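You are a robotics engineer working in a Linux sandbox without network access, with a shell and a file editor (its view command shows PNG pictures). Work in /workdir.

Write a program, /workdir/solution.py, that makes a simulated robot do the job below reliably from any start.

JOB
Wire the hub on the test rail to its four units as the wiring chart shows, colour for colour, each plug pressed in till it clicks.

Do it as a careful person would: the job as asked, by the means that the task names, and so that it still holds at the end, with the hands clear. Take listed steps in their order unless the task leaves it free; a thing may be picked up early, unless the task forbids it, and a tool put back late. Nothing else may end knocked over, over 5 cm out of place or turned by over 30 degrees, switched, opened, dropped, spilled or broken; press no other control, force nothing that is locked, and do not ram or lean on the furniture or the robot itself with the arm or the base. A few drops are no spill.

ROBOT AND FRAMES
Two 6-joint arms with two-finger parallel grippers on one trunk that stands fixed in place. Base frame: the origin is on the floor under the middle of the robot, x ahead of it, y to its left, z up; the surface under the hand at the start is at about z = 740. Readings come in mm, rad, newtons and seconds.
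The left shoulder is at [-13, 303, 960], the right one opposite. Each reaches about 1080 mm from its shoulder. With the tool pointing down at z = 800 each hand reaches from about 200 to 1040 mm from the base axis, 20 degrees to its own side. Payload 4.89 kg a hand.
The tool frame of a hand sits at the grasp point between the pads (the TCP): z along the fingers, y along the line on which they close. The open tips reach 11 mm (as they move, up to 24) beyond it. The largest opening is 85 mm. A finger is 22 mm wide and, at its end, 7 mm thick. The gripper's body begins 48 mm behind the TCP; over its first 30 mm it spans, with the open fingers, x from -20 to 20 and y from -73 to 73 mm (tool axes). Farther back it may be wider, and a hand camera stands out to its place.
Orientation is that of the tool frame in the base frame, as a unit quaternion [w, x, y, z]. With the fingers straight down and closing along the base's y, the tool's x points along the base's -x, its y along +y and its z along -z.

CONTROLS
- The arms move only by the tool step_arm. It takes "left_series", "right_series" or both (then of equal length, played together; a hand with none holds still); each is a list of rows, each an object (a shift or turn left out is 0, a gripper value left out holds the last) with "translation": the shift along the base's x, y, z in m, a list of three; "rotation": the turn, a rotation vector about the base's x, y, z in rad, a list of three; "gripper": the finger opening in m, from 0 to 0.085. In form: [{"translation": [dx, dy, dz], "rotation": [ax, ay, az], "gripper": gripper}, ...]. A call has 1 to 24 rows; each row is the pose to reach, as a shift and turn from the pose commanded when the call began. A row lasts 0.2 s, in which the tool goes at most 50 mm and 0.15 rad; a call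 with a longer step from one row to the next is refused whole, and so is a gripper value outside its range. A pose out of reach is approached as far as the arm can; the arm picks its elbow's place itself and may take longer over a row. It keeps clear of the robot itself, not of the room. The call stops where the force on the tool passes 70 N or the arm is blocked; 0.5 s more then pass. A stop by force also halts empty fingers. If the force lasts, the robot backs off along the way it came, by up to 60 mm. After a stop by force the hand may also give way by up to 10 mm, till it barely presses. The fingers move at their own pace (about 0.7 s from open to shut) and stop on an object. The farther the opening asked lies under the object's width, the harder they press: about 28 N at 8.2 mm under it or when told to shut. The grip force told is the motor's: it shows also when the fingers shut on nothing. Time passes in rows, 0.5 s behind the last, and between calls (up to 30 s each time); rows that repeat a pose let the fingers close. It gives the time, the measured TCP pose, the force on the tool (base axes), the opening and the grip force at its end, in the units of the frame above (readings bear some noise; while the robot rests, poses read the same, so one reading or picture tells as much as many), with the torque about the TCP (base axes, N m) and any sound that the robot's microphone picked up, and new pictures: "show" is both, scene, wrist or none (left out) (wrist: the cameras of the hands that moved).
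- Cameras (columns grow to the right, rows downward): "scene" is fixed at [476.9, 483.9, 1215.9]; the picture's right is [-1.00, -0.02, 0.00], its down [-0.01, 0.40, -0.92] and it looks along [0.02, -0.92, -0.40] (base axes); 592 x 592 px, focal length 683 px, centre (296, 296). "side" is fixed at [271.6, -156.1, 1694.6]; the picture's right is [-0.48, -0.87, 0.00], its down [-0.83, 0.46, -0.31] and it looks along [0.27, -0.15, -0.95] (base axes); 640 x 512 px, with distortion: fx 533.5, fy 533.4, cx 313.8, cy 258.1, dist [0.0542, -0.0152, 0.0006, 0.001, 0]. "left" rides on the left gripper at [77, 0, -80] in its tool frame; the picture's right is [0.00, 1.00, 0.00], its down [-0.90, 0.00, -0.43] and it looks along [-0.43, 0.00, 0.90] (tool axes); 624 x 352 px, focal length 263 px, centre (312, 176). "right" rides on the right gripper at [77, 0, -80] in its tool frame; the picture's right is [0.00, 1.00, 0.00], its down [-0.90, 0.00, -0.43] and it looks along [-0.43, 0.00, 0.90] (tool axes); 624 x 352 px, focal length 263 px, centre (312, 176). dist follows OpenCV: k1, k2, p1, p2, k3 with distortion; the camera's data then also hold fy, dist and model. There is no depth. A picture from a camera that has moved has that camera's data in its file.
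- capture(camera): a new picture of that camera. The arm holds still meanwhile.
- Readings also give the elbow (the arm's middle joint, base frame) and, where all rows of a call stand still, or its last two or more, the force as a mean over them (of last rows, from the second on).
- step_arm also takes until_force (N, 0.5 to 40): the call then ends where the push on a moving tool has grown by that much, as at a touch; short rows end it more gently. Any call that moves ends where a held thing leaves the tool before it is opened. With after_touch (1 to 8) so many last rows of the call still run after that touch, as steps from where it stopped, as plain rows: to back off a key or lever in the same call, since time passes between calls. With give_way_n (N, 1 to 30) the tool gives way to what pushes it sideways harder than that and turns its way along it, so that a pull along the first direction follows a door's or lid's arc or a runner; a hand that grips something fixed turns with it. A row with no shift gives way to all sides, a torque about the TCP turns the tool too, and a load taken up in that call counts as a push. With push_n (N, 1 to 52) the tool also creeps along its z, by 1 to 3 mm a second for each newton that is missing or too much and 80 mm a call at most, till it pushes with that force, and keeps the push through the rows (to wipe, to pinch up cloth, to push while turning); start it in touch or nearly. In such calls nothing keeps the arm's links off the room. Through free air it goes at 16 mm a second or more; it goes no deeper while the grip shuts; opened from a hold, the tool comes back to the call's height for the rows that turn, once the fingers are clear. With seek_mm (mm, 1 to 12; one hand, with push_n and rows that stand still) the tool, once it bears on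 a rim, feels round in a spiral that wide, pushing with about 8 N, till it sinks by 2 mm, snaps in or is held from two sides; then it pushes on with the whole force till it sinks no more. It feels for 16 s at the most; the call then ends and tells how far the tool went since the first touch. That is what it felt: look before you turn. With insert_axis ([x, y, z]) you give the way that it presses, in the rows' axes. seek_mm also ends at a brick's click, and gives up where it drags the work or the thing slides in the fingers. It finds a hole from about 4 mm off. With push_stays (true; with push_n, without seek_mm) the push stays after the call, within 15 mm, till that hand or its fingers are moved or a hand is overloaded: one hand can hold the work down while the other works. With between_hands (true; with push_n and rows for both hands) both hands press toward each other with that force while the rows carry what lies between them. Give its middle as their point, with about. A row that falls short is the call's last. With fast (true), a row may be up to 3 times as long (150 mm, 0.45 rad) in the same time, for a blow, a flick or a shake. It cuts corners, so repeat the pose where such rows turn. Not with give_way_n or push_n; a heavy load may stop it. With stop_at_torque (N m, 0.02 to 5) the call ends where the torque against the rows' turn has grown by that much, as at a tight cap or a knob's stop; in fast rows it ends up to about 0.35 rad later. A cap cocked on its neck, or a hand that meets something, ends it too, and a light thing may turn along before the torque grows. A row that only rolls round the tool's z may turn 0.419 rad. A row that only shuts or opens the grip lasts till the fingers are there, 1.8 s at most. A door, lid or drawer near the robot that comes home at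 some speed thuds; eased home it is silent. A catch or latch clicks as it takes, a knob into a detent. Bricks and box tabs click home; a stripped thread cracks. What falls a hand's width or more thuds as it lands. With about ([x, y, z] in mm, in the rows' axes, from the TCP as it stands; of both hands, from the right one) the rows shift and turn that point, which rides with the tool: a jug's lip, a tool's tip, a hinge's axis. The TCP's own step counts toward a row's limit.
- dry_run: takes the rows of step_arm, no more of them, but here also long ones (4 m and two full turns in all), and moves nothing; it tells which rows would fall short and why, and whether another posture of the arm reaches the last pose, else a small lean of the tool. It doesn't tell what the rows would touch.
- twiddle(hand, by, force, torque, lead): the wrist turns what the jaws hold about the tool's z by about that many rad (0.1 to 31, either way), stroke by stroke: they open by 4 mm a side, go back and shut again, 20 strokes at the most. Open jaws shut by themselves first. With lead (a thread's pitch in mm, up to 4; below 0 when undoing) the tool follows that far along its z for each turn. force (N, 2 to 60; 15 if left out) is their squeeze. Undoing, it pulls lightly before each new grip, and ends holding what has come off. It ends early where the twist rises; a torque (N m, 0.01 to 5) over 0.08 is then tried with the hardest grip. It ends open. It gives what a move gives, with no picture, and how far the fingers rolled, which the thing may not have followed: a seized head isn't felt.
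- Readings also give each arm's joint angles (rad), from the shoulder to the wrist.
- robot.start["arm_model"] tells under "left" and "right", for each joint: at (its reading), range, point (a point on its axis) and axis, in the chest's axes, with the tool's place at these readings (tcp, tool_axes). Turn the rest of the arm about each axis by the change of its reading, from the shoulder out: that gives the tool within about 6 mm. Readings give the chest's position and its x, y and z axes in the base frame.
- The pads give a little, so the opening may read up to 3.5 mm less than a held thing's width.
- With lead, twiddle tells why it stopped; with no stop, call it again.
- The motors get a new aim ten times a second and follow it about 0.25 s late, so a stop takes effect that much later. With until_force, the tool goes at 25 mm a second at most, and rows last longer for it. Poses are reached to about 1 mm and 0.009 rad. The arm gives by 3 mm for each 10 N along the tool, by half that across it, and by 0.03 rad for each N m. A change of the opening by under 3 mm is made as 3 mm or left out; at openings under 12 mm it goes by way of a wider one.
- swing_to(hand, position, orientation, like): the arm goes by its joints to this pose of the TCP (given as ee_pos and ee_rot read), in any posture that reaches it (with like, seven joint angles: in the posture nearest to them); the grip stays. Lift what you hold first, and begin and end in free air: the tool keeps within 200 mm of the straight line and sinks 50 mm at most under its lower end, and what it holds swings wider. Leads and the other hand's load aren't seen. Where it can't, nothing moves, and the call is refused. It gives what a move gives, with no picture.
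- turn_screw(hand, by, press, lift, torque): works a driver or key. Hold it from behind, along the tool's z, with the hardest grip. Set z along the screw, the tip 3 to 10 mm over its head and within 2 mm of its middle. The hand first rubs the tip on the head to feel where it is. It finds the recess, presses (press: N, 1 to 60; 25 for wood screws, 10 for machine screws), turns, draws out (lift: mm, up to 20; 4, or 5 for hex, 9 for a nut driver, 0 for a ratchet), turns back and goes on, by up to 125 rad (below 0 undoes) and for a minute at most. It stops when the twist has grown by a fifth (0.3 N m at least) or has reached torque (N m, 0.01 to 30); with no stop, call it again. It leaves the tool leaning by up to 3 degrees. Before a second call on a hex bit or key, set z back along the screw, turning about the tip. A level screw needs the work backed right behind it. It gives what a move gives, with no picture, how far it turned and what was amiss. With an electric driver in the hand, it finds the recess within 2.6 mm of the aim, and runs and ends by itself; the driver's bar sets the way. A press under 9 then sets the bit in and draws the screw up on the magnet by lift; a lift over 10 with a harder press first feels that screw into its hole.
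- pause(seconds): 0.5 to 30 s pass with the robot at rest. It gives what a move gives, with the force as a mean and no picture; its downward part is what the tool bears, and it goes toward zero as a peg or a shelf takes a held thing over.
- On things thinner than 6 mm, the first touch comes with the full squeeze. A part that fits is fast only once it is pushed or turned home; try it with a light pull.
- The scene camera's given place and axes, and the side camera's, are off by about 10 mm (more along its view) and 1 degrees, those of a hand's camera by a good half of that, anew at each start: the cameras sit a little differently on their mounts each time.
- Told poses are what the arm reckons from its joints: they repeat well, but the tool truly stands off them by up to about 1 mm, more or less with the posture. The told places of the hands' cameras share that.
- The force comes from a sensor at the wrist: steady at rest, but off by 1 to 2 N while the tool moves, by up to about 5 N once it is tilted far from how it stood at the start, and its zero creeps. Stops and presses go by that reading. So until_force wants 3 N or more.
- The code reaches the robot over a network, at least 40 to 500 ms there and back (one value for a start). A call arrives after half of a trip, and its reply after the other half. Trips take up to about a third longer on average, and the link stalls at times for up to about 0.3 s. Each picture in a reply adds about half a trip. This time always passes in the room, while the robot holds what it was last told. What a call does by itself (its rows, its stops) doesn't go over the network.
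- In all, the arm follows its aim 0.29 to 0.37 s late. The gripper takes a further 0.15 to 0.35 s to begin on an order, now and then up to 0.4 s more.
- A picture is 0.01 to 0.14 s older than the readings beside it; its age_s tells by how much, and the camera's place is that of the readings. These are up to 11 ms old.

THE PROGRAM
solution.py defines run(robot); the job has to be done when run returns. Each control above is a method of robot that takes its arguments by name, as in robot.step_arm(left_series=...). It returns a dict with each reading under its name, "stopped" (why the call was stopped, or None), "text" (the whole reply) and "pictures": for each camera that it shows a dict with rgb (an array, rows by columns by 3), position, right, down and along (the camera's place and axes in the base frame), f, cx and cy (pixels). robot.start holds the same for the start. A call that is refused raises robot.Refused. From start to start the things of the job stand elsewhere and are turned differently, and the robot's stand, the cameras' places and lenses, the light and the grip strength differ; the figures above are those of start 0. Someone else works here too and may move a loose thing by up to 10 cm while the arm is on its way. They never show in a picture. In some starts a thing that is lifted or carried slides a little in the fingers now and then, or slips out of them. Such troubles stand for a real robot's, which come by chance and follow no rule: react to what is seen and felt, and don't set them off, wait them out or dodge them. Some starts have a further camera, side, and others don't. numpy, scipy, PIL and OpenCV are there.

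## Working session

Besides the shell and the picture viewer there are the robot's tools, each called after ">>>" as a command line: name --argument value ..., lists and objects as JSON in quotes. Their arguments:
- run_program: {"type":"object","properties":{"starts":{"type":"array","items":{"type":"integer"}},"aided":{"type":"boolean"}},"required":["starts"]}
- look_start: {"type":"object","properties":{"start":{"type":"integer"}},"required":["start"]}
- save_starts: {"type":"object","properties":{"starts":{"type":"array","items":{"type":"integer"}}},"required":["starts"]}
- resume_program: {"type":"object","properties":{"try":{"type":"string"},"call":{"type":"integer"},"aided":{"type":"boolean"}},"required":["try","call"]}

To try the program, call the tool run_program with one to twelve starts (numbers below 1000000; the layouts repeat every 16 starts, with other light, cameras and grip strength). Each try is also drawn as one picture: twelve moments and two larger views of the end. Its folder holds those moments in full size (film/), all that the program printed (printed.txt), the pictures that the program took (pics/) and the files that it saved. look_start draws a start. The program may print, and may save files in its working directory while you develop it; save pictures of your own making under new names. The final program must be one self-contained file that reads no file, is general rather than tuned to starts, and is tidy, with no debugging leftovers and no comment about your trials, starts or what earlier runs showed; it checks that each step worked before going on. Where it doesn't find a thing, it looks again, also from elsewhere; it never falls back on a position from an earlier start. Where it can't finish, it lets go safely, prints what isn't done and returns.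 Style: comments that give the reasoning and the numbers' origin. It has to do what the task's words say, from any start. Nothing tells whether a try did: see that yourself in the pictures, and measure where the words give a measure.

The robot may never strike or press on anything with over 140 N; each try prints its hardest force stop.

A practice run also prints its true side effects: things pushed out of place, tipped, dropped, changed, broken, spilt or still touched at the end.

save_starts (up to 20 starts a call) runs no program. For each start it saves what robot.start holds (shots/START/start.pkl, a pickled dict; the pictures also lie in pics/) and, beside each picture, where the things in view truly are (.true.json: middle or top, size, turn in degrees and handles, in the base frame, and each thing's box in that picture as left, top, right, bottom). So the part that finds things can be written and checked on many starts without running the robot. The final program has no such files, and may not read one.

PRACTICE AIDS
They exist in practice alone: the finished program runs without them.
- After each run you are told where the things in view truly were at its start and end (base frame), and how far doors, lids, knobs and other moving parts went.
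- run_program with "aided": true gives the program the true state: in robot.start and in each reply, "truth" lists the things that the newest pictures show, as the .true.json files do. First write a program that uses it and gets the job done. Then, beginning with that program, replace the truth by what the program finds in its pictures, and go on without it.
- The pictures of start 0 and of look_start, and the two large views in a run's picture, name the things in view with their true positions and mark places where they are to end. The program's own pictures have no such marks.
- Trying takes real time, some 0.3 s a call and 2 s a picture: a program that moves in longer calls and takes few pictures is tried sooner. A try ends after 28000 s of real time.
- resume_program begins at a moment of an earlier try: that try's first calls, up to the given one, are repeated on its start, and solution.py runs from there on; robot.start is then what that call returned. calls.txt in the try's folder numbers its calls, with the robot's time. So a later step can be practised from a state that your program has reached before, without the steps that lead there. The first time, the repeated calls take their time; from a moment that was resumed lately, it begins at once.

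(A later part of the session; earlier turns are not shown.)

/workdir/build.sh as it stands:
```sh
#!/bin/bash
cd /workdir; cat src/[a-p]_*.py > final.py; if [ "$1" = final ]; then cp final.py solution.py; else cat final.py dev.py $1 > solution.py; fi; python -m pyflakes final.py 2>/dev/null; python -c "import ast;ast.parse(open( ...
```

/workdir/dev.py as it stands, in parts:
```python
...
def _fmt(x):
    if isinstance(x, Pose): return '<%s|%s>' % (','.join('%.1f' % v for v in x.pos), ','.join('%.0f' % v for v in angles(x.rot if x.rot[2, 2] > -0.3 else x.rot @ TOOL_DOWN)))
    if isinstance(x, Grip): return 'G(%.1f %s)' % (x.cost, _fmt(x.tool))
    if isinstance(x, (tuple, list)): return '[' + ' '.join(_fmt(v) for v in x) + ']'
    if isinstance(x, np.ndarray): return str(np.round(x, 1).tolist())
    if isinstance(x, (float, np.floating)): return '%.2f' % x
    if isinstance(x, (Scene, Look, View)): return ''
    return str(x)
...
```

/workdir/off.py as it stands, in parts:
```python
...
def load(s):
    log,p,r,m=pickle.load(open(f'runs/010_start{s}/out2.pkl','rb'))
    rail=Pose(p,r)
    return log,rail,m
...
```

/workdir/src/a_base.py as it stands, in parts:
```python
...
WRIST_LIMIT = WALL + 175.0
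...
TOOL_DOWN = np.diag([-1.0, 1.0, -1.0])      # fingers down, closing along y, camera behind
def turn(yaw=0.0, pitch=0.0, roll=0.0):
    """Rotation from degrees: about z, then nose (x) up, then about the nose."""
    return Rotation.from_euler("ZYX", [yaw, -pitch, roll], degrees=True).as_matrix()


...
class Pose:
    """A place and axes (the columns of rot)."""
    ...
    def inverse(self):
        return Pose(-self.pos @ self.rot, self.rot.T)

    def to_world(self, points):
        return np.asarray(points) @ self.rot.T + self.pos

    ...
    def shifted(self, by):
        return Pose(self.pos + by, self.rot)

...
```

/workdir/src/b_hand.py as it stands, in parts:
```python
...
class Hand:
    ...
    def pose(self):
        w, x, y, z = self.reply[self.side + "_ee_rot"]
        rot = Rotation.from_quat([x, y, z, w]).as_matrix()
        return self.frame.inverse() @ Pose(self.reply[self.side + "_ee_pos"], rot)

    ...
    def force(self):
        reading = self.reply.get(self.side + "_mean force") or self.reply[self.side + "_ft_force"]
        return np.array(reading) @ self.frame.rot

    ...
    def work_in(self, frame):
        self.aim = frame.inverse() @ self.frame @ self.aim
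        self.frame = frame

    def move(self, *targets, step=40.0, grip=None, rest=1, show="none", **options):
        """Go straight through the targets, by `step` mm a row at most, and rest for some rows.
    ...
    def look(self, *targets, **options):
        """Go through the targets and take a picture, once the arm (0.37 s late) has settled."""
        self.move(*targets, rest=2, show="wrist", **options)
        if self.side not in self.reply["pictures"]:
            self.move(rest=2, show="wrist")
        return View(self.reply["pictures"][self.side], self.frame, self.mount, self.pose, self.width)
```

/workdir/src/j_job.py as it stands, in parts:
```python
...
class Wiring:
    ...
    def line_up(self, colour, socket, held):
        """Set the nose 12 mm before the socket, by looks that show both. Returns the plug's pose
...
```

```bash
cd /workdir && python - <<'E'
import pickle,numpy as np
R=pickle.load(open('runs/013_start0/rec.pkl','rb'))
for r in R:
    if r[0] in (133,134,138):
        print(r[0],np.round(r[2][0],2).tolist(),np.round(r[2][1],5).tolist(),np.round(r[3],5).tolist())
        for t in r[6]:
            if 'plug' in t['name'] or 'COMPASS' in t['name'].upper(): print('  ',t)
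        break
E
sed -n '130,140p' runs/013_start0/calls.txt | cut -c1-200; cat src/x1.py | head -40
```

```text
133 [686.54, -269.46, 740.75] [[1.0, -0.00077, 0.0], [0.00077, 1.0, 0.0], [0.0, 0.0, 1.0]] [-5.63415, -1.34862, -4.37424, 0.00592, 0.00571, -0.00035]
   {'name': 'red lead plug', 'centre': [507.0, -243.0, 745.0], 'size': [15.0, 10.0, 30.0], 'yaw': -87.0, 'tilt': 90, 'foot_top_z': [740.0, 750.0]}
   {'name': 'red lead plug', 'centre': [500.0, -342.0, 745.0], 'size': [15.0, 10.0, 30.0], 'yaw': -103.0, 'tilt': 90, 'foot_top_z': [740.0, 750.0]}
   {'name': 'yellow lead plug', 'centre': [503.0, -4.0, 745.0], 'size': [15.0, 10.0, 30.0], 'yaw': -83.0, 'tilt': 90, 'foot_top_z': [740.0, 750.0]}
   {'name': 'yellow lead plug', 'centre': [501.0, -108.0, 745.0], 'size': [15.0, 10.0, 30.0], 'yaw': -98.0, 'tilt': 90, 'foot_top_z': [740.0, 750.0]}
   {'name': 'green lead plug', 'centre': [585.0, -294.0, 746.0], 'size': [15.0, 10.0, 30.0], 'yaw': -45.0, 'tilt': 90, 'foot_top_z': [740.0, 751.0]}
   {'name': 'green lead plug', 'centre': [660.0, -395.0, 794.0], 'size': [15.0, 10.0, 30.0], 'yaw': -90.0, 'tilt': 91, 'foot_top_z': [789.0, 800.0]}
   {'name': 'blue lead plug', 'centre': [503.0, -125.0, 745.0], 'size': [15.0, 10.0, 30.0], 'yaw': -83.0, 'tilt': 90, 'foot_top_z': [740.0, 750.0]}
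   {'name': 'blue lead plug', 'centre': [491.0, -227.0, 745.0], 'size': [15.0, 10.0, 30.0], 'yaw': -102.0, 'tilt': 90, 'foot_top_z': [740.0, 750.0]}
130 368.4 s step_arm
131 378.3 s step_arm
132 382.6 s step_arm
133 383.7 s step_arm
134 385.6 s step_arm
135 387.0 s step_arm
136 389.9 s step_arm
137 392.5 s step_arm
138 393.7 s step_arm
139 395.4 s step_arm
140 396.8 s step_arm

import pickle
def plugs(reply, colour):
    return sorted([t for t in reply['truth'] if t['name'] == colour + ' lead plug'], key=lambda t: t['centre'][1])
def say(H, tag, colour=None):
    t = min(plugs(H.reply, colour), key=lambda t: np.linalg.norm(t['centre'] - H.pose.pos)) if colour and plugs(H.reply, colour) else None
    print(tag, H.reply['time_s'], H.pose.pos.round(1), 'w', H.width, H.reply['right_gripper_force'], 'F', H.force.round(1), H.reply['stopped'], H.reply.get('heard'), [k for k in H.reply if 'leant' in k],
          t and (t['centre'], t['yaw'], t['tilt'], t['foot_top_z']))
def run(robot):
    L, H = Hand(robot, "left"), Hand(robot, "right")
    L.move(Pose([420, 330, 1120], TOOL_DOWN))
    log = []
    for colour, c, head, roll in (('blue', (648, -221, 745), -15, -15), ('red', (663, -274, 745), 0, -19), ('yellow', (644, -82, 745), -3, -12)):
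        rot = turn(head, 0, roll) @ TOOL_DOWN
        P = Pose(c, turn(head))
        z = rot[:, 2]
        w = 23
        # lowest tip corner 0.3 above the table
        drop = (w / 2 + 6.5) * abs(np.sin(np.radians(roll)))
        mid = P.to_world([-5.3, 0, 0])
        depth = (5 - 0.3 - drop) / abs(z[2])     # tips beyond the centre
        tcp = mid + z * (depth - 23.8)
        H.move(Pose(tcp - z * 40 + [0, 0, 60], rot), grip=w)
        H.move(Pose(tcp - z * 20, rot), Pose(tcp - z * 2, rot), step=10)
        H.move(Pose(tcp + z * 3, rot), step=1, until_force=4); say(H, 'touch'); print(tcp.round(1))
        H.move(H.aim.shifted([0, 0, 0.8]), rest=2); say(H, 'up')
        H.look(grip=0); H.move(rest=4, show='wrist'); say(H, 'shut', colour); log.append(H.reply)
        H.look(H.aim.shifted([-10, 0, 49]), step=15); say(H, 'lift', colour); log.append(H.reply)
        for k in range(3):
            H.reply = robot.pause(seconds=10); say(H, 'wait')
        H.look(H.aim.shifted([-20, -60, 0]), step=15); say(H, 'carry', colour); log.append(H.reply)
        H.move(H.aim.shifted([20, 60, 0]), H.aim.shifted([30, 60, -48]), step=15)
        H.move(grip=26, rest=4)
        H.move(H.aim.shifted([0, 0, 100]))
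    pickle.dump(log, open('out.pkl', 'wb'))
```

```bash
cd /workdir && cat > x3.py <<'E'

def run(robot):
    job = Wiring(robot); H = job.hand
    H.work_in(Pose([686.54, -269.46, 740.75], turn(np.degrees(0.00077))))
    H.mount = np.array([-5.63415, -1.34862, -4.37424, 0.00592, 0.00571, -0.00035])
    home = Pose([-19.7, -124.3, 76.0], H.aim.rot)
    def truth():
        H.look()
        t = min((t for t in H.reply['truth'] if 'green lead plug' in t['name']), key=lambda t: -t['centre'][2])
        return t['centre'], t['yaw'], t['tilt']
    print(H.pose.pos.round(1), truth())
    for dy, dz in [(0, 0), (0, .7), (0, 1.4), (0, 2.1), (0, -.7), (0, -1.4), (0, -2.1), (.7, 0), (1.4, 0), (2.1, 0), (-.7, 0), (-1.4, 0), (-2.1, 0), (0, 0)]:
        h = home.shifted([0, dy, dz])
        H.move(h.shifted([-10, 0, 0]), step=3)
        H.move(h.shifted([-2, 0, 0]), step=0.4, until_force=3)
        print(dy, dz, (H.pose.pos - home.pos).round(1), H.force.round(1))
        H.move(h.shifted([-10, 0, 0]), step=3)
    print(truth())
    for x in np.arange(-8, 8, 0.5):
        H.move(home.shifted([x, 0, 0]), rest=3)
        print(x, (H.pose.pos - home.pos).round(1), H.force.round(1), H.reply.get('heard') or '')
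        if H.clicked: break
    print(truth())
E
./build.sh x3.py
```

```text
(no output)
```

>>> resume_program --try "013_start0" --call 134 --aided true

```text
start 0: the program ran to its end; ended at 530 s after 77 calls; force stops 0; side effects: rail green lead b is still touched; picture: runs/014_start0/film.png
truly, at the start (base frame, mm): red signal lead middle [569.0, -298.0, 743.0]; red lead plug middle [663.0, -274.0, 745.0], turned -90.0 degrees; red lead plug middle [663.0, -322.0, 745.0], turned -90.0 degrees; yellow signal lead middle [551.0, -53.0, 743.0]; yellow lead plug middle [646.0, -34.0, 745.0], turned -93.0 degrees; yellow lead plug middle [644.0, -82.0, 745.0], turned -93.0 degrees; green signal lead middle [533.0, -487.0, 743.0]; green lead plug middle [616.0, -438.0, 745.0], turned -73.0 degrees; green lead plug middle [629.0, -484.0, 745.0], turned -73.0 degrees; blue signal lead middle [564.0, -174.0, 743.0]; blue lead plug middle [661.0, -174.0, 745.0], turned -105.0 degrees; blue lead plug middle [648.0, -221.0, 745.0], turned -105.0 degrees; tail servo middle [587.0, 78.0, 762.0], turned 0.0 degrees; tail servo middle [587.0, 130.0, 762.0], turned 0.0 degrees; servo arm middle [487.0, 181.0, 759.0], turned -90.0 degrees; thumb nut middle [487.0, 235.0, 764.0], turned -90.0 degrees
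truly, at the end (base frame, mm): red signal lead middle [411.0, -284.0, 743.0]; red lead plug middle [507.0, -243.0, 745.0], turned -87.0 degrees; red lead plug middle [500.0, -342.0, 745.0], turned -103.0 degrees; yellow signal lead middle [410.0, -54.0, 743.0]; yellow lead plug middle [503.0, -4.0, 745.0], turned -83.0 degrees; yellow lead plug middle [501.0, -108.0, 745.0], turned -98.0 degrees; green signal lead middle [562.0, -384.0, 762.0]; green lead plug middle [588.0, -281.0, 746.0], turned -39.0 degrees; green lead plug middle [679.0, -395.0, 795.0], turned -89.0 degrees; blue signal lead middle [405.0, -171.0, 743.0]; blue lead plug middle [503.0, -125.0, 745.0], turned -83.0 degrees; blue lead plug middle [491.0, -227.0, 745.0], turned -102.0 degrees; wiring chart middle [845.0, -331.0, 873.0], turned -91.0 degrees; servo arm middle [487.0, 289.0, 759.0], turned -90.0 degrees; thumb nut middle [487.0, 235.0, 764.0], turned -90.0 degrees; clamp bar middle [487.0, 385.0, 746.0], turned -90.0 degrees
[ -39.1 -124.    76. ] ([658.0, -394.0, 795.0], -90.0, 89)
0 0 [-6.6 -0.2 -0.5] [-0.8  0.2 -0.6]
0 0.7 [-5.6 -0.4  0.5] [-1.   0.2 -1. ]
0 1.4 [-5.5  1.   1.6] [-0.4  0.4 -0.8]
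0 2.1 [-5.3 -0.4  2. ] [-0.9  0.1 -0.8]
0 -0.7 [-4.2 -0.4  0.2] [-0.8 -0.1  0.1]
0 -1.4 [-4.8  0.4 -1.4] [-0.9  0.2  0.4]
0 -2.1 [-4.8 -0.  -2.6] [-0.8  0.  -0.1]
0.7 0 [-4.3  0.8 -0.1] [-1.1  0.1 -0.4]
1.4 0 [-5.5  0.8  1.2] [-0.3  0.   0.4]
2.1 0 [-4.5  2.6 -1.1] [-1.   0.  -0.6]
-0.7 0 [-5.1 -0.7  0.8] [-0.8  0.3  1.2]
-1.4 0 [-4.1 -1.1 -0.9] [-0.6  0.6 -0.1]
-2.1 0 [-4.9 -2.8 -0. ] [-0.8  0.2 -0.1]
0 0 [-5.9 -0.   0.9] [-0.7  0.1  0.2]
([667.0, -395.0, 794.0], -90.0, 84)
-8.0 [-8.   0.2 -0.5] [-0.2  0.1  0.1] 
-7.5 [-7.9  0.2 -0.5] [-0.2  0.1  0.1] 
-7.0 [-6.8  0.5 -0.5] [-0.4  0.   0.2] 
-6.5 [-6.8  0.5 -0.5] [-0.4  0.1  0.2] 
-6.0 [-5.9  0.3 -0.5] [-0.2  0.  -0.1] 
-5.5 [-5.9  0.3 -0.5] [-0.2  0.  -0.1] 
-5.0 [-5.3  0.3  0.2] [-2.3 -0.   2.1] 
-4.5 [-5.   0.3  0.2] [-3.1 -0.1  2.7] 
-4.0 [-5.   0.3  0.2] [-3.3 -0.1  2.8] 
-3.5 [-4.3  0.4  0.4] [-3.3 -0.1  2.8] 
-3.0 [-3.8  0.4  0.5] [-3.6 -0.1  2.7] 
-2.5 [-3.6  0.4  0.5] [-5.1 -0.1  3. ] 
-2.0 [-3.3  0.4  0.5] [-6.7 -0.1  3.2] 
-1.5 [-3.3  0.4  0.5] [-7.  -0.2  3.2] 
-1.0 [-3.2  0.4  0.5] [-7.6 -0.2  3.2] 
-0.5 [-3.2  0.4  0.6] [-10.7  -0.5   3.9] 
0.0 [-3.1  0.4  0.6] [-10.8  -0.6   3.9] 
0.5 [-2.7  0.4  0.8] [-12.4  -0.9   4.1] 
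1.0 [-2.7  0.4  0.8] [-12.4  -1.    4.1] 
1.5 [-2.6  0.4  0.8] [-13.7  -1.    4.4] 
2.0 [-2.2  0.4  0.9] [-16.   -1.1   4.8] 
2.5 [-2.1  0.5  0.5] [-15.6  -1.2   4.7] 
3.0 [-1.9  0.5  0.5] [-16.7  -1.3   4.8] 
3.5 [-1.7  0.5  0.5] [-19.2  -1.4   5.4] 
4.0 [-1.2  0.1  0.6] [-19.1  -1.5   5.3] 
4.5 [-1.   0.1  0.6] [-19.6  -1.5   5.4] 
5.0 [-0.9  0.1  0.6] [-19.4  -1.6   5.3] 
5.5 [-0.5  0.4  0.6] [-21.3  -1.6   5.7] 
6.0 [-0.4  0.4  0.6] [-21.   -1.7   5.6] 
6.5 [-0.   0.4  0.5] [-21.9  -1.6   5.9] 
7.0 [0.2 0.4 0.4] [-22.1  -1.7   5.9] 
7.5 [ 3.4  0.4 -0.5] [-13.4  -1.3   3.2] snap
([679.0, -395.0, 795.0], -89.0, 87)
```

```bash
cd /workdir && cat > x3.py <<'E'

def run(robot):
    job = Wiring(robot); H = job.hand
    H.work_in(Pose([686.54, -269.46, 740.75], turn(np.degrees(0.00077))))
    H.mount = np.array([-5.63415, -1.34862, -4.37424, 0.00592, 0.00571, -0.00035])
    home = Pose([-19.7, -124.3, 76.0], H.aim.rot)
    def truth():
        H.look()
        t = min((t for t in H.reply['truth'] if 'green lead plug' in t['name']), key=lambda t: -t['centre'][2])
        return t['centre'], t['yaw'], t['tilt']
    print(H.pose.pos.round(1), truth())
    for dy, dz in [(0, 0), (0, .5), (0, 1), (0, 1.5), (0, 2), (0, 3), (0, -.5), (0, -1), (0, -1.5), (0, -2), (0, -3), (.5, 0), (1, 0), (1.5, 0), (2, 0), (3, 0), (-.5, 0), (-1, 0), (-1.5, 0), (-2, 0), (-3, 0), (0, 0)]:
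        h = home.shifted([0, dy, dz])
        H.move(h.shifted([-9, 0, 0]), step=3, rest=2)
        p0, f0 = H.pose.pos - home.pos, H.force
        H.move(h.shifted([-3.5, 0, 0]), step=1, rest=3)
        print(dy, dz, p0.round(1), (H.pose.pos - home.pos).round(1), (H.force - f0).round(1))
        H.move(h.shifted([-9, 0, 0]), step=3)
    print(truth())
E
./build.sh x3.py
```

```text
(no output)
```

>>> resume_program --try "013_start0" --call 134 --aided true

```text
start 0: the program ran to its end; ended at 507 s after 68 calls; force stops 0; side effects: rail green lead b is still touched; picture: runs/015_start0/film.png
truly, at the start (base frame, mm): red signal lead middle [569.0, -298.0, 743.0]; red lead plug middle [663.0, -274.0, 745.0], turned -90.0 degrees; red lead plug middle [663.0, -322.0, 745.0], turned -90.0 degrees; yellow signal lead middle [551.0, -53.0, 743.0]; yellow lead plug middle [646.0, -34.0, 745.0], turned -93.0 degrees; yellow lead plug middle [644.0, -82.0, 745.0], turned -93.0 degrees; green signal lead middle [533.0, -487.0, 743.0]; green lead plug middle [616.0, -438.0, 745.0], turned -73.0 degrees; green lead plug middle [629.0, -484.0, 745.0], turned -73.0 degrees; blue signal lead middle [564.0, -174.0, 743.0]; blue lead plug middle [661.0, -174.0, 745.0], turned -105.0 degrees; blue lead plug middle [648.0, -221.0, 745.0], turned -105.0 degrees; tail servo middle [587.0, 78.0, 762.0], turned 0.0 degrees; tail servo middle [587.0, 130.0, 762.0], turned 0.0 degrees; servo arm middle [487.0, 181.0, 759.0], turned -90.0 degrees; thumb nut middle [487.0, 235.0, 764.0], turned -90.0 degrees
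truly, at the end (base frame, mm): red signal lead middle [411.0, -284.0, 743.0]; red lead plug middle [507.0, -243.0, 745.0], turned -87.0 degrees; red lead plug middle [500.0, -342.0, 745.0], turned -103.0 degrees; yellow signal lead middle [410.0, -54.0, 743.0]; yellow lead plug middle [503.0, -4.0, 745.0], turned -83.0 degrees; yellow lead plug middle [501.0, -108.0, 745.0], turned -98.0 degrees; green signal lead middle [554.0, -384.0, 762.0]; green lead plug middle [587.0, -283.0, 746.0], turned -41.0 degrees; green lead plug middle [668.0, -395.0, 795.0], turned -90.0 degrees; blue signal lead middle [405.0, -171.0, 743.0]; blue lead plug middle [503.0, -125.0, 745.0], turned -83.0 degrees; blue lead plug middle [491.0, -227.0, 745.0], turned -102.0 degrees; wiring chart middle [845.0, -331.0, 873.0], turned -91.0 degrees; servo arm middle [487.0, 289.0, 759.0], turned -90.0 degrees; thumb nut middle [487.0, 235.0, 764.0], turned -90.0 degrees; clamp bar middle [487.0, 385.0, 746.0], turned -90.0 degrees
[ -39.1 -124.    76. ] ([658.0, -394.0, 795.0], -90.0, 89)
0 0 [-8.7 -0.5 -0.1] [-4.8 -0.2 -0.5] [-4.8 -0.2 -2. ]
0 0.5 [-8.8 -0.4  0.2] [-4.7 -0.1 -0.5] [-4.6  0.  -1.8]
0 1 [-8.9 -0.2  0.5] [-4.9 -0.3  0. ] [-3.7 -0.3 -1.8]
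0 1.5 [-8.4 -0.2  1. ] [-5.5 -0.1  1.9] [-6.8 -0.4  1.6]
0 2 [-8.6 -0.4  1.9] [-4.4 -0.2  0.9] [-3.4  0.2 -1.7]
0 3 [-8.3 -0.2  3.2] [-5.  -0.3  2.9] [-5.6 -0.1  1.1]
0 -0.5 [-8.9 -0.3 -0.1] [-4.3 -0.3  0.5] [-4.3  0.   2.7]
0 -1 [-8.6 -0.1 -0.5] [-4.6 -0.2 -0.5] [-3.3 -0.6  1.6]
0 -1.5 [-8.6 -0.3 -1.5] [-4.2 -0.3 -1. ] [-3.9 -0.   1.3]
0 -2 [-8.6 -0.3 -2.2] [-4.2 -0.1 -1.2] [-3.4  0.   1.6]
0 -3 [-8.5 -0.4 -2.4] [-4.4 -0.1 -1.8] [-4.2 -0.2  3.2]
0.5 0 [-9.   0.4  0.5] [-4.5  0.2  0. ] [-3.2 -0.2  0.2]
1 0 [-8.9  0.2  0.1] [-4.6  0.6 -0. ] [-5.3 -0.2  0.6]
1.5 0 [-8.6  1.5 -0.1] [-4.6  1.3  0. ] [-3.   0.   0.6]
2 0 [-8.8  1.4 -0.4] [-4.3  1.4 -0.5] [-2.9 -0.6 -0.1]
3 0 [-8.6  2.3  0.5] [-4.6  3.1  0.4] [-3.5  0.1  0.8]
-0.5 0 [-8.7 -0.7  0.1] [-4.6 -0.6 -0. ] [-2.6 -0.2  0.5]
-1 0 [-8.8 -1.   0. ] [-4.1 -0.8 -0.8] [-2.7 -0.1 -1.4]
-1.5 0 [-8.3 -2.1  0.2] [-4.5 -1.9 -0.2] [-3.7 -0.2  0.6]
-2 0 [-8.5 -1.9 -0.1] [-4.5 -1.8 -0.4] [-3.4 -0.6  0.1]
-3 0 [-9.1 -2.9 -0. ] [-4.4 -2.7 -0.1] [-3.6 -0.3  0.3]
0 0 [-8.5 -0.  -0. ] [-4.  -0.1 -0.6] [-2.8 -0.3 -1.9]
([668.0, -395.0, 795.0], -90.0, 89)
```

```bash
cd /workdir && ls runs | tr '\n' ' '; for d in runs/00[3-9]*; do echo == $d; head -c 1500 $d/printed.txt | cut -c1-150 | head -14; done | head -120
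```

```text
002_start0 003_start0 004_start0 005_start0 006_start0 007_start0 008_start0 010_start11 010_start15 010_start19 010_start25 010_start28 010_start6 011_start0 012_start0 013_start0 014_start0 015_start0 == runs/003_start0
0 3.0 [450.0, 249.6, 1100.2] [0.0, 0.0, 1.0, 0.0] F [0.3, -0.2, -0.2] T [0.02, 0.06, 0.01] w 85.2 0.1 None {}
0 6.0 [599.8, -269.7, 900.0] [0.0, -0.001, 1.0, 0.001] F [-0.7, -0.5, -0.2] T [0.05, -0.1, 0.01] w 85.2 0.1 None {}
1 7.7 [620.0, -215.1, 830.3] [0.0, -0.001, 1.0, 0.001] F [0.1, -0.6, 0.0] T [0.08, 0.01, 0.01] w 85.2 0.1 None {}
2 9.5 [639.5, -160.6, 830.1] [0.174, 0.0, 0.985, 0.0] F [-1.0, 0.0, 0.3] T [-0.03, -0.11, 0.0] w 85.2 0.1 None {}
3 11.4 [639.9, -270.5, 830.0] [0.174, 0.0, 0.985, 0.0] F [-0.6, 0.8, 0.8] T [-0.13, -0.03, -0.06] w 85.2 0.1 None {}
4 13.2 [639.5, -380.3, 830.2] [0.174, 0.0, 0.985, 0.0] F [-0.9, 0.7, 0.2] T [-0.12, -0.08, -0.03] w 85.2 0.0 None {}
5 14.8 [649.8, -340.3, 830.3] [0.174, 0.0, 0.985, -0.001] F [-0.6, 0.2, 0.2] T [-0.05, -0.06, -0.01] w 85.2 0.2 None {}
6 16.6 [658.6, -301.9, 801.2] [0.17, -0.166, 0.971, 0.028] F [-5.9, -5.3, 3.2] T [-0.12, -0.11, -0.35] w 85.2 0.5 None {}
7 18.2 [659.7, -270.0, 830.6] [0.172, -0.17, 0.97, 0.03] F [-0.7, 0.1, -0.1] T [-0.02, -0.09, -0.04] w 85.2 0.1 None {}
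8 20.6 [658.7, -239.5, 800.6] [0.17, 0.169, 0.97, -0.028] F [-3.7, 0.6, 2.4] T [0.05, -0.05, 0.14] w 86.0 1.0 None {}
9 22.2 [662.4, -210.3, 830.1] [0.169, 0.169, 0.97, -0.029] F [-0.7, 0.4, 0.0] T [-0.07, -0.08, -0.02] w 85.2 0.0 None {}
10 24.3 [665.0, -179.8, 779.9] [0.088, 0.002, 0.996, 0.001] F [-0.5, -0.1, 0.5] T [0.01, -0.03, 0.0] w 85.2 0.1 None {}
11 26.4 [664.7, -290.2, 830.3] [0.088, 0.002, 0.996, 0.001] F [-0.6, 0.4, 0.1] T [-0.08, -0
== runs/004_start0
0 3.0 [449.7, 249.6, 1100.0] [0.0, 0.0, 1.0, 0.0] F [0.3, -0.4, -0.1] T [0.04, 0.05, 0.0] w 85.2 0.1 None {}
0 6.0 [599.6, -269.8, 900.4] [0.0, -0.001, 1.0, 0.001] F [-0.3, -0.4, 0.0] T [0.05, -0.04, 0.01] w 85.2 0.1 None {}
1 7.8 [619.8, -250.1, 799.8] [0.001, 0.0, 1.0, 0.0] F [-0.4, -0.2, 0.2] T [0.04, -0.04, 0.02] w 27.6 0.1 None {}
2 9.1 [619.8, -250.0, 772.0] [0.001, 0.0, 1.0, 0.0] F [0.0, 0.0, 0.1] T [0.01, -0.01, 0.02] w 27.6 0.0 None {}
3 12.2 [619.8, -250.0, 763.6] [0.001, 0.0, 1.0, 0.0] F [-0.2, 0.0, 1.0] T [-0.01, -0.03, 0.0] w 27.6 0.1 stopped in row 12 (right hand): the force on 
4 14.2 [619.9, -249.9, 799.9] [0.001, 0.0, 1.0, 0.0] F [-0.3, -0.2, -0.7] T [0.01, -0.03, 0.0] w 14.4 0.1 None {}
5 15.6 [619.9, -249.9, 771.7] [0.001, 0.0, 1.0, 0.0] F [-0.3, 0.1, 0.4] T [0.0, -0.04, 0.01] w 14.4 0.0 None {}
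6 18.5 [620.1, -249.7, 764.2] [0.001, 0.0, 1.0, 0.0] F [-0.3, -0.1, 1.0] T [0.02, -0.04, 0.02] w 14.4 0.1 stopped in row 12 (right hand): the force on
7 20.3 [657.7, -274.4, 799.8] [0.001, 0.0, 1.0, 0.0] F [-0.4, 0.1, -0.8] T [-0.02, -0.04, 0.0] w 30.4 0.1 None {}
8 21.6 [657.7, -274.3, 764.7] [0.001, 0.0, 1.0, 0.0] F [-0.3, 0.0, 0.3] T [0.01, -0.02, 0.02] w 30.4 0.1 None {}
9 24.3 [657.7, -274.3, 764.8] [0.001, 0.0, 1.0, 0.0] F 
== runs/005_start0
off 0 7
0 29.7 [659.9, -253.1, 820.8] [0.001, 0.0, 1.0, 0.0] F [-0.3, -0.5, -0.4] T [0.06, -0.03, -0.01] w 15.2 27.8 None {}
1 31.5 [665.9, -252.9, 820.9] [-0.002, 0.0, 1.0, 0.0] F [-6.3, -0.7, 1.5] T [0.02, -0.01, -0.02] w 15.2 27.8 None {}
2 33.0 [666.2, -252.9, 821.1] [-0.007, 0.0, 1.0, 0.001] F [-18.9, 0.6, 4.1] T [0.06, 0.22, -0.01] w 14.8 27.6 None {}
3 34.8 [660.0, -253.3, 820.8] [0.001, 0.0, 1.0, 0.0] F [0.0, 0.1, 0.0] T [0.0, 0.01, 0.0] w 14.8 27.6 None {}
off 0 3
4 36.2 [660.0, -253.5, 816.8] [0.001, 0.0, 1.0, 0.0] F [0.0, 0.3, -0.1] T [-0.03, 0.01, -0.02] w 14.8 28.1 None {}
5 38.0 [666.1, -253.2, 816.5] [-0.002, 0.0, 1.0, 0.0] F [-4.7, -0.3, 1.0] T [-0.01, 0.03, -0.04] w 14.8 27.5 None {}
6 39.6 [666.3, -253.3, 816.6] [-0.007, 0.0, 1.0, 0.001] F [-18.2, 0.9, 4.6] T [0.02, 0.25, -0.02] w 14.8 27.8 None {}
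7 41.4 [659.8, -253.4, 816.7] [0.001, 0.0, 1.0, 0.0] F [0.3, 0.0, -0.1] T [0.01, 0.05, -0.02] w 14.8 27.6 None {}
off 0 2
8 42.7 [659.6, -253.4, 815.6] [0.001, 0.0, 1.0, 0.0] F [0.0, -0.1, -0.3] T [0.02, -0.01, 0.0] w 14.8 28.5 None {}
9 44.5 [666.0, -253.3, 815.5] [-0.002, 0.0, 1.0, 0.0] F [-6.3, -0.3, 1.0] T [-0.01, 0.02, -0.01] w 14.8 27.7 None {}
10 46.1 [666.2, -253.2, 815.6] [-0.007, 0.0, 1.0, -0.001] F [-18.5, -1.3, 4.3] T [-0.03, 0.18, -0.05] w 14.8 28.0 None {}
== runs/006_start0
0 29.7 [663.5, -255.1, 816.0] [0.001, 0.0, 1.0, 0.0] F [-0.4, -0.4, -0.2] T [0.04, -0.05, 0.01] w 15.2 27.8 None {}
1 36.3 [676.1, -252.5, 815.6] [-0.071, -0.002, 0.998, 0.002] F [-2.4, 0.1, 0.3] T [0.0, -0.07, 0.01] w 14.8 27.8 stopped in row 4 (right hand): it san
chest axes: [[1.0, 0.0001, 0.0001], [-0.0001, 1.0, 0.0], [-0.0001, 0.0, 1.0]]
heard: snap
stopped in row 4 (right hand): it sank and bears again, or is held from two sides; the commanded pose is now the measured one
2 37.9 [676.1, -252.5, 815.6] [-0.071, -0.002, 0.998, 0.002] F [-1.6, 0.0, -0.5] T [0.02, -0.03, 0.0] w 14.8 27.6 None {}
3 40.1 [676.6, -252.0, 815.5] [-0.071, -0.002, 0.998, 0.002] F [-2.9, 1.6, -0.1] T [0.06, -0.01, -0.02] w 23.6 0.1 None {}
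4 41.7 [674.3, -253.0, 855.2] [-0.072, -0.003, 0.997, 0.002] F [0.2, -0.1, -0.5] T [0.01, 0.06, -0.01] w 24.0 0.1 None {}
5 43.6 [620.6, -299.5, 899.7] [-0.072, -0.003, 0.997, 0.002] F [0.3, -0.1, -0.3] T [0.03, 0.05, 0.01] w 50.0 0.0 None {}
== runs/007_start0
0 29.7 [663.5, -255.1, 816.0] [0.001, 0.0, 1.0, 0.0] F [-0.4, -0.4, -0.2] T [0.04, -0.05, 0.01] w 15.2 27.8 None {}
1 35.6 [673.8, -252.5, 814.1] [-0.011, 0.002, 1.0, 0.0] F [-2.1, -0.2, -0.4] T [0.02, -0.11, -0.03] w 15.2 27.8 stopped in row 4 (right hand): it sank
2 37.8 [673.8, -252.6, 814.1] [-0.011, 0.002, 1.0, 0.0] F [-0.7, -0.3, -0.2] T [0.02, -0.07, -0.01] w 24.0 0.0 None {}
3 39.4 [672.1, -253.0, 853.7] [-0.002, -0.003, 1.0, 0.0] F [-0.1, 0.0, -0.6] T [0.0, 0.02, -0.02] w 24.0 0.0 None {}
4 41.0 [630.3, -320.0, 849.4] [-0.002, -0.003, 1.0, 0.0] F [0.0, 0.4, -0.1] T [-0.07, 0.02, 0.0] w 26.8 0.1 None {}
5 42.8 [660.4, -322.3, 799.5] [0.001, 0.12, 0.993, 0.0] F [-0.4, -0.4, 0.0] T [0.05, -0.05, 0.01] w 26.8 0.1 None {}
6 44.2 [660.1, -322.2, 764.3] [0.001, 0.12, 0.993, 0.0] F [0.2, 0.0, 0.4] T [0.01, 0.04, 0.01] w 26.8 0.1 None {}
7 46.6 [660.0, -322.1, 764.3] [0.001, 0.12, 0.993, 0.0] F [-0.1, 0.0, 0.3] T [-0.02, 0.0, 0.01] w 15.2 28.1 None {}
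8 48.2 [650.7, -319.4, 790.1] [-0.002, 0.12, 0.993, 0.0] F [0.1, -0.4, -0.5] T [0.06, 0.02, -0.01] w 15.2 27.4 None {}
9 49.9 [635.6, -320.5, 839.9] [-0.003, -0.001, 1.0, 0.0] F [0.0, -0.1, -0.4] T [0.01, 0.01, 0.0] w 15.2 28.1 None {}
10 52.6 [635.4, -200.0, 849.6] [-0.003, -0.001, 1.0, 0.0] F [-0.2, -0.2, 0.0] T [0.0, -0.07, 0.0] w 14.8 28.0 None {}
11 55.4 [645
== runs/008_start0
(600, -438, 780) ([605.0, -439.0, 760.0], -90.0, 90) ([629.0, -484.0, 745.0], -75.0, 90)
(560, -438, 780) ([565.0, -438.0, 760.0], -90.0, 90) ([606.0, -484.0, 745.0], -77.0, 90)
(520, -438, 780) ([525.0, -438.0, 760.0], -90.0, 90) ([566.0, -483.0, 745.0], -77.0, 90)
(480, -438, 780) ([485.0, -438.0, 760.0], -90.0, 90) ([526.0, -483.0, 745.0], -76.0, 90)
(480, -400, 780) ([485.0, -400.0, 760.0], -90.0, 90) ([517.0, -480.0, 745.0], -90.0, 90)
(480, -360, 780) ([485.0, -360.0, 760.0], -90.0, 90) ([509.0, -473.0, 745.0], -105.0, 90)
(480, -320, 780) ([485.0, -320.0, 760.0], -90.0, 90) ([496.0, -459.0, 745.0], -117.0, 90)
(480, -360, 780) ([485.0, -360.0, 760.0], -90.0, 90) ([490.0, -453.0, 745.0], -108.0, 90)
(480, -400, 780) ([485.0, -400.0, 760.0], -90.0, 90) ([485.0, -450.0, 745.0], -98.0, 90)
(480, -400, 814) ([485.0, -400.0, 794.0], -90.0, 90) ([484.0, -451.0, 745.0], -95.0, 90)
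(480, -400, 835) ([485.0, -400.0, 815.0], -90.0, 90) ([484.0, -452.0, 746.0], -95.0, 90)
(520, -400, 835) ([525.0, -400.0, 815.0], -90.0, 90) ([508.0, -465.0, 747.0], -108.0, 90)
(560, -400, 835) ([565.0, -400.0, 815.0], -90.0, 90) ([532.0, -482.0, 747.0], -121.0, 90)
(600, -400, 835) ([605.0, -400.0, 815.0], -90.0, 90) ([546.0, -496.0, 747.0], -137.0, 90)
```

```bash
cd /workdir && python - <<'E'
import re
L=open('runs/005_start0/printed.txt').read().split('off ')[1:]
for b in L:
    ls=b.strip().split('\n')
    out=[ls[0]]
    for l in ls[1:]:
        m=re.match(r'\d+ [\d.]+ (\[.*?\]) (\[.*?\]) F (\[.*?\]) T (\[.*?\])',l)
        if m: out.append(m.group(1)+' F'+m.group(3))
        elif 'heard' in l: out.append(l)
    print(out[0],'|',' | '.join(out[2:4]), [o for o in out if 'heard' in o])
E
```

```text
0 7 | [665.9, -252.9, 820.9] F[-6.3, -0.7, 1.5] | [666.2, -252.9, 821.1] F[-18.9, 0.6, 4.1] []
0 3 | [666.1, -253.2, 816.5] F[-4.7, -0.3, 1.0] | [666.3, -253.3, 816.6] F[-18.2, 0.9, 4.6] []
0 2 | [666.0, -253.3, 815.5] F[-6.3, -0.3, 1.0] | [666.2, -253.2, 815.6] F[-18.5, -1.3, 4.3] []
0 1 | [666.8, -253.7, 814.1] F[-4.1, -0.2, 0.0] | [667.7, -252.8, 814.3] F[-13.1, 1.1, 1.5] []
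0 0 | [667.0, -253.2, 813.9] F[-4.4, -0.3, 1.7] | [669.2, -252.8, 814.2] F[-9.9, 1.5, 2.4] []
0 -1 | [667.1, -253.1, 813.8] F[-3.7, -0.5, 2.2] | [669.0, -252.7, 813.9] F[-10.7, 0.7, 5.0] []
0 -2 | [666.2, -253.2, 811.2] F[-4.9, -0.6, 1.0] | [666.4, -253.1, 811.4] F[-15.3, -1.6, 4.3] []
0 -3 | [666.1, -253.2, 810.7] F[-5.6, -0.4, 0.7] | [666.3, -253.1, 810.8] F[-15.6, -1.0, 3.9] []
1 0 | [666.9, -252.3, 814.0] F[-3.9, -0.1, 1.1] | [667.7, -252.2, 814.1] F[-14.6, -1.9, 3.7] []
2 0 | [666.7, -251.4, 813.9] F[-5.5, -0.5, 1.7] | [667.5, -251.9, 813.8] F[-14.8, -2.4, 4.2] []
3 0 | [666.4, -250.2, 813.4] F[-6.7, -0.6, 1.7] | [666.6, -250.2, 813.5] F[-15.5, -1.7, 3.6] []
-1 0 | [666.2, -254.3, 813.4] F[-5.0, -0.1, 0.9] | [666.4, -254.2, 813.5] F[-15.0, -0.7, 4.2] []
-2 0 | [666.3, -255.7, 813.4] F[-4.6, -0.1, 0.8] | [666.5, -255.6, 813.5] F[-15.4, -0.9, 4.3] []
```

```bash
cd /workdir && ls shots | head -3; python - <<'E'
import pickle,glob
s=pickle.load(open(sorted(glob.glob('shots/*/start.pkl'))[0],'rb'))
m=s['arm_model']['right']
for k,v in m.items():
    if isinstance(v,list):
        for j in v: print(k,j)
    else: print(k,v)
E
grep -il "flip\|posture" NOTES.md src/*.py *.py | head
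```

```text
0
1
10
at -0.39078
at -0.47962
at 0.0
at 1.9799
at 1.50029
at 1.56957
at -0.39148
range [-2.96706, 2.96706]
range [-1.65806, 1.95477]
range [0.0, 0.0]
range [0.03491, 2.86234]
range [-1.15192, 4.76475]
range [-2.96706, 2.96706]
range [-3.05433, 3.05433]
point [60.0, -420.0, 0.0]
point [112.6, -292.4, 0.0]
point [112.6, -292.4, 0.0]
point [-118.7, -338.8, 377.0]
point [242.9, -487.8, 404.6]
point [291.3, -370.4, 404.6]
point [383.8, -408.4, 304.7]
axis [0.0, 0.0, 1.0]
axis [0.381, 0.9246, 0.0]
axis [0.0, 0.0, 0.0]
axis [0.381, 0.9246, 0.0]
axis [-0.381, -0.9246, 0.0]
axis [-0.9246, 0.381, 0.0]
axis [0.0005, 0.0011, -1.0]
slides False
slides False
slides False
slides False
slides False
slides False
slides False
tcp 383.8
tcp -408.2
tcp 162.6
tool_axes [-1.0, -0.0006, -0.0005]
tool_axes [-0.0006, 1.0, 0.0011]
tool_axes [0.0005, 0.0011, -1.0]
src/i_plan.py
final.py
solution.py
```

```bash
cd /workdir && cat > x3.py <<'E'

def setup(robot):
    job = Wiring(robot); H = job.hand
    H.work_in(Pose([686.54, -269.46, 740.75], turn(np.degrees(0.00077))))
    H.mount = np.array([-5.63415, -1.34862, -4.37424, 0.00592, 0.00571, -0.00035]); H.wrist_limit = WRIST_LIMIT
    return job, H
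def feed(H, home, gain, limit=19):
    H.move(home.shifted([-9.5, 0, 0]), step=3, rest=3)
    zero = H.force; out = []
    for k in range(14):
        f = H.force - zero
        H.move(H.aim.shifted([1.5, *(gain * f[1:] * (-f[0] > 2))]), rest=3)
        f = H.force - zero
        if -f[0] > 2: out.append('%.1f:%.0f' % (H.pose.pos[0] - home.pos[0], -f[0]))
        if H.clicked or -f[0] > limit: break
    print('   ', ' '.join(out), 'CLICK' if H.clicked else '', (H.pose.pos - home.pos)[1:].round(1), f[1:].round(1))
    return H.clicked
def run(robot):
    job, H = setup(robot)
    held = Pose([-7.6, 0.7, 23.5], TOOL_DOWN @ turn(0, -10, 3))
    held = H.pose.inverse() @ Pose(H.pose.to_world(held.pos), np.eye(3))
    for off in [(0, 0), (0, 1), (0, -1), (1, 0), (-1, 0), (0, 0)]:
        held, home = job.line_up('green', 'COMPASS', held)
        print(off, _fmt(held), _fmt(home))
        home = home.shifted([0, *off])
        if feed(H, home, 0.2):
            out = []
            for k in range(10):
                H.move(H.aim.shifted([-1.5, 0, 0]), rest=3); out.append('%.1f:%.0f%s' % (H.pose.pos[0] - home.pos[0], H.force[0], H.reply.get('heard') or ''))
            print('    pull', ' '.join(out))
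        H.move(home.shifted([-19, 0, 0]), step=2)
E
./build.sh x3.py
```

```text
(no output)
```

>>> resume_program --try "013_start0" --call 134 --aided true

```text
start 0: the program ran to its end; ended at 594 s after 127 calls; force stops 0; side effects: rail green lead b is still touched; picture: runs/016_start0/film.png
truly, at the start (base frame, mm): red signal lead middle [569.0, -298.0, 743.0]; red lead plug middle [663.0, -274.0, 745.0], turned -90.0 degrees; red lead plug middle [663.0, -322.0, 745.0], turned -90.0 degrees; yellow signal lead middle [551.0, -53.0, 743.0]; yellow lead plug middle [646.0, -34.0, 745.0], turned -93.0 degrees; yellow lead plug middle [644.0, -82.0, 745.0], turned -93.0 degrees; green signal lead middle [533.0, -487.0, 743.0]; green lead plug middle [616.0, -438.0, 745.0], turned -73.0 degrees; green lead plug middle [629.0, -484.0, 745.0], turned -73.0 degrees; blue signal lead middle [564.0, -174.0, 743.0]; blue lead plug middle [661.0, -174.0, 745.0], turned -105.0 degrees; blue lead plug middle [648.0, -221.0, 745.0], turned -105.0 degrees; tail servo middle [587.0, 78.0, 762.0], turned 0.0 degrees; tail servo middle [587.0, 130.0, 762.0], turned 0.0 degrees; servo arm middle [487.0, 181.0, 759.0], turned -90.0 degrees; thumb nut middle [487.0, 235.0, 764.0], turned -90.0 degrees
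truly, at the end (base frame, mm): red signal lead middle [411.0, -284.0, 743.0]; red lead plug middle [507.0, -243.0, 745.0], turned -87.0 degrees; red lead plug middle [500.0, -342.0, 745.0], turned -103.0 degrees; yellow signal lead middle [410.0, -54.0, 743.0]; yellow lead plug middle [503.0, -4.0, 745.0], turned -83.0 degrees; yellow lead plug middle [501.0, -108.0, 745.0], turned -98.0 degrees; green signal lead middle [550.0, -376.0, 761.0]; green lead plug middle [589.0, -270.0, 746.0], turned -38.0 degrees; green lead plug middle [659.0, -395.0, 795.0], turned -90.0 degrees; blue signal lead middle [405.0, -171.0, 743.0]; blue lead plug middle [503.0, -125.0, 745.0], turned -83.0 degrees; blue lead plug middle [491.0, -227.0, 745.0], turned -102.0 degrees; wiring chart middle [845.0, -331.0, 873.0], turned -91.0 degrees; servo arm middle [487.0, 289.0, 759.0], turned -90.0 degrees; thumb nut middle [487.0, 235.0, 764.0], turned -90.0 degrees; clamp bar middle [487.0, 385.0, 746.0], turned -90.0 degrees
(0, 0) <-7.8,0.6,23.8|0,-11,-2> <-20.1,-124.6,76.3|1,11,-2>
    -5.7:3 -4.4:5 -4.2:6 -2.7:9 -2.0:11 -1.2:14 1.9:10 CLICK [ 0.1 -0.5] [-0.4 -0.2]
    pull 1.8:-5 1.8:-1 1.6:5 0.7:6 -0.7:7 -5.0:-1pop -6.0:-0 -7.6:0 -9.5:0 -10.4:0
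(0, 1) <-7.4,0.6,24.3|-0,-13,-2> <-20.6,-124.4,76.3|0,13,-2>
    -5.5:2 -5.4:6 -5.3:13 -5.2:16 -5.1:19 -3.9:22  [ 0.4 -0.4] [-1.2  1.2]
(0, -1) <-6.4,0.3,24.0|-1,-12,-3> <-19.3,-124.2,76.0|-0,12,-3>
    -5.2:2 -4.3:5 -3.7:9 -2.7:9 -2.1:12 -1.5:14 1.6:9 CLICK [ 0.  -0.1] [-0.4  0.6]
    pull 1.6:-5 1.5:-2 1.4:4 0.5:6 -1.0:6 -4.9:-1pop -6.0:-1 -7.6:-0 -8.7:-0 -10.8:0
(1, 0) <-6.5,0.6,23.9|-0,-14,-2> <-19.9,-124.7,76.0|-0,14,-2>
    -5.0:3 -4.1:5 -3.8:7 -2.3:10 -1.8:12 -1.2:14 1.9:9 CLICK [-1.1 -1.1] [ 0.8 -2.1]
    pull 1.8:-5 1.8:-1 1.6:5 0.5:7 -0.5:7 -4.9:-1pop -6.0:-1 -7.7:0 -9.2:-0 -10.3:0
(-1, 0) <-6.2,0.4,24.3|-0,-15,-1> <-20.4,-124.7,76.0|0,15,-1>
    -4.7:4 -4.3:7 -3.7:10 -2.2:12 -1.3:14 2.0:7 CLICK [ 0.9 -1. ] [ 0.3 -1.8]
    pull 1.9:-4 1.9:-1 1.7:4 0.5:6 -1.2:6 -4.9:-1pop -6.0:-1 -8.0:-0 -9.1:0 -10.7:-0
(0, 0) <-6.3,0.3,24.0|-0,-17,-1> <-20.9,-125.1,75.6|0,17,-1>
    -5.3:3 -4.1:4 -3.5:7 -3.0:10 -1.8:11 -1.1:14 1.8:9 CLICK [-0.1 -0.7] [-0.3 -0.8]
    pull 1.8:-4 1.7:-2 1.6:4 0.9:7 -0.5:7 -4.9:-1pop -5.9:-1 -7.7:-0 -8.9:-0 -10.5:-0
```

```bash
cd /workdir && cat runs/016_start0/printed.txt | cut -c1-200
```

```text
(0, 0) <-7.8,0.6,23.8|0,-11,-2> <-20.1,-124.6,76.3|1,11,-2>
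    -5.7:3 -4.4:5 -4.2:6 -2.7:9 -2.0:11 -1.2:14 1.9:10 CLICK [ 0.1 -0.5] [-0.4 -0.2]
    pull 1.8:-5 1.8:-1 1.6:5 0.7:6 -0.7:7 -5.0:-1pop -6.0:-0 -7.6:0 -9.5:0 -10.4:0
(0, 1) <-7.4,0.6,24.3|-0,-13,-2> <-20.6,-124.4,76.3|0,13,-2>
    -5.5:2 -5.4:6 -5.3:13 -5.2:16 -5.1:19 -3.9:22  [ 0.4 -0.4] [-1.2  1.2]
(0, -1) <-6.4,0.3,24.0|-1,-12,-3> <-19.3,-124.2,76.0|-0,12,-3>
    -5.2:2 -4.3:5 -3.7:9 -2.7:9 -2.1:12 -1.5:14 1.6:9 CLICK [ 0.  -0.1] [-0.4  0.6]
    pull 1.6:-5 1.5:-2 1.4:4 0.5:6 -1.0:6 -4.9:-1pop -6.0:-1 -7.6:-0 -8.7:-0 -10.8:0
(1, 0) <-6.5,0.6,23.9|-0,-14,-2> <-19.9,-124.7,76.0|-0,14,-2>
    -5.0:3 -4.1:5 -3.8:7 -2.3:10 -1.8:12 -1.2:14 1.9:9 CLICK [-1.1 -1.1] [ 0.8 -2.1]
    pull 1.8:-5 1.8:-1 1.6:5 0.5:7 -0.5:7 -4.9:-1pop -6.0:-1 -7.7:0 -9.2:-0 -10.3:0
(-1, 0) <-6.2,0.4,24.3|-0,-15,-1> <-20.4,-124.7,76.0|0,15,-1>
    -4.7:4 -4.3:7 -3.7:10 -2.2:12 -1.3:14 2.0:7 CLICK [ 0.9 -1. ] [ 0.3 -1.8]
    pull 1.9:-4 1.9:-1 1.7:4 0.5:6 -1.2:6 -4.9:-1pop -6.0:-1 -8.0:-0 -9.1:0 -10.7:-0
(0, 0) <-6.3,0.3,24.0|-0,-17,-1> <-20.9,-125.1,75.6|0,17,-1>
    -5.3:3 -4.1:4 -3.5:7 -3.0:10 -1.8:11 -1.1:14 1.8:9 CLICK [-0.1 -0.7] [-0.3 -0.8]
    pull 1.8:-4 1.7:-2 1.6:4 0.9:7 -0.5:7 -4.9:-1pop -5.9:-1 -7.7:-0 -8.9:-0 -10.5:-0
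```

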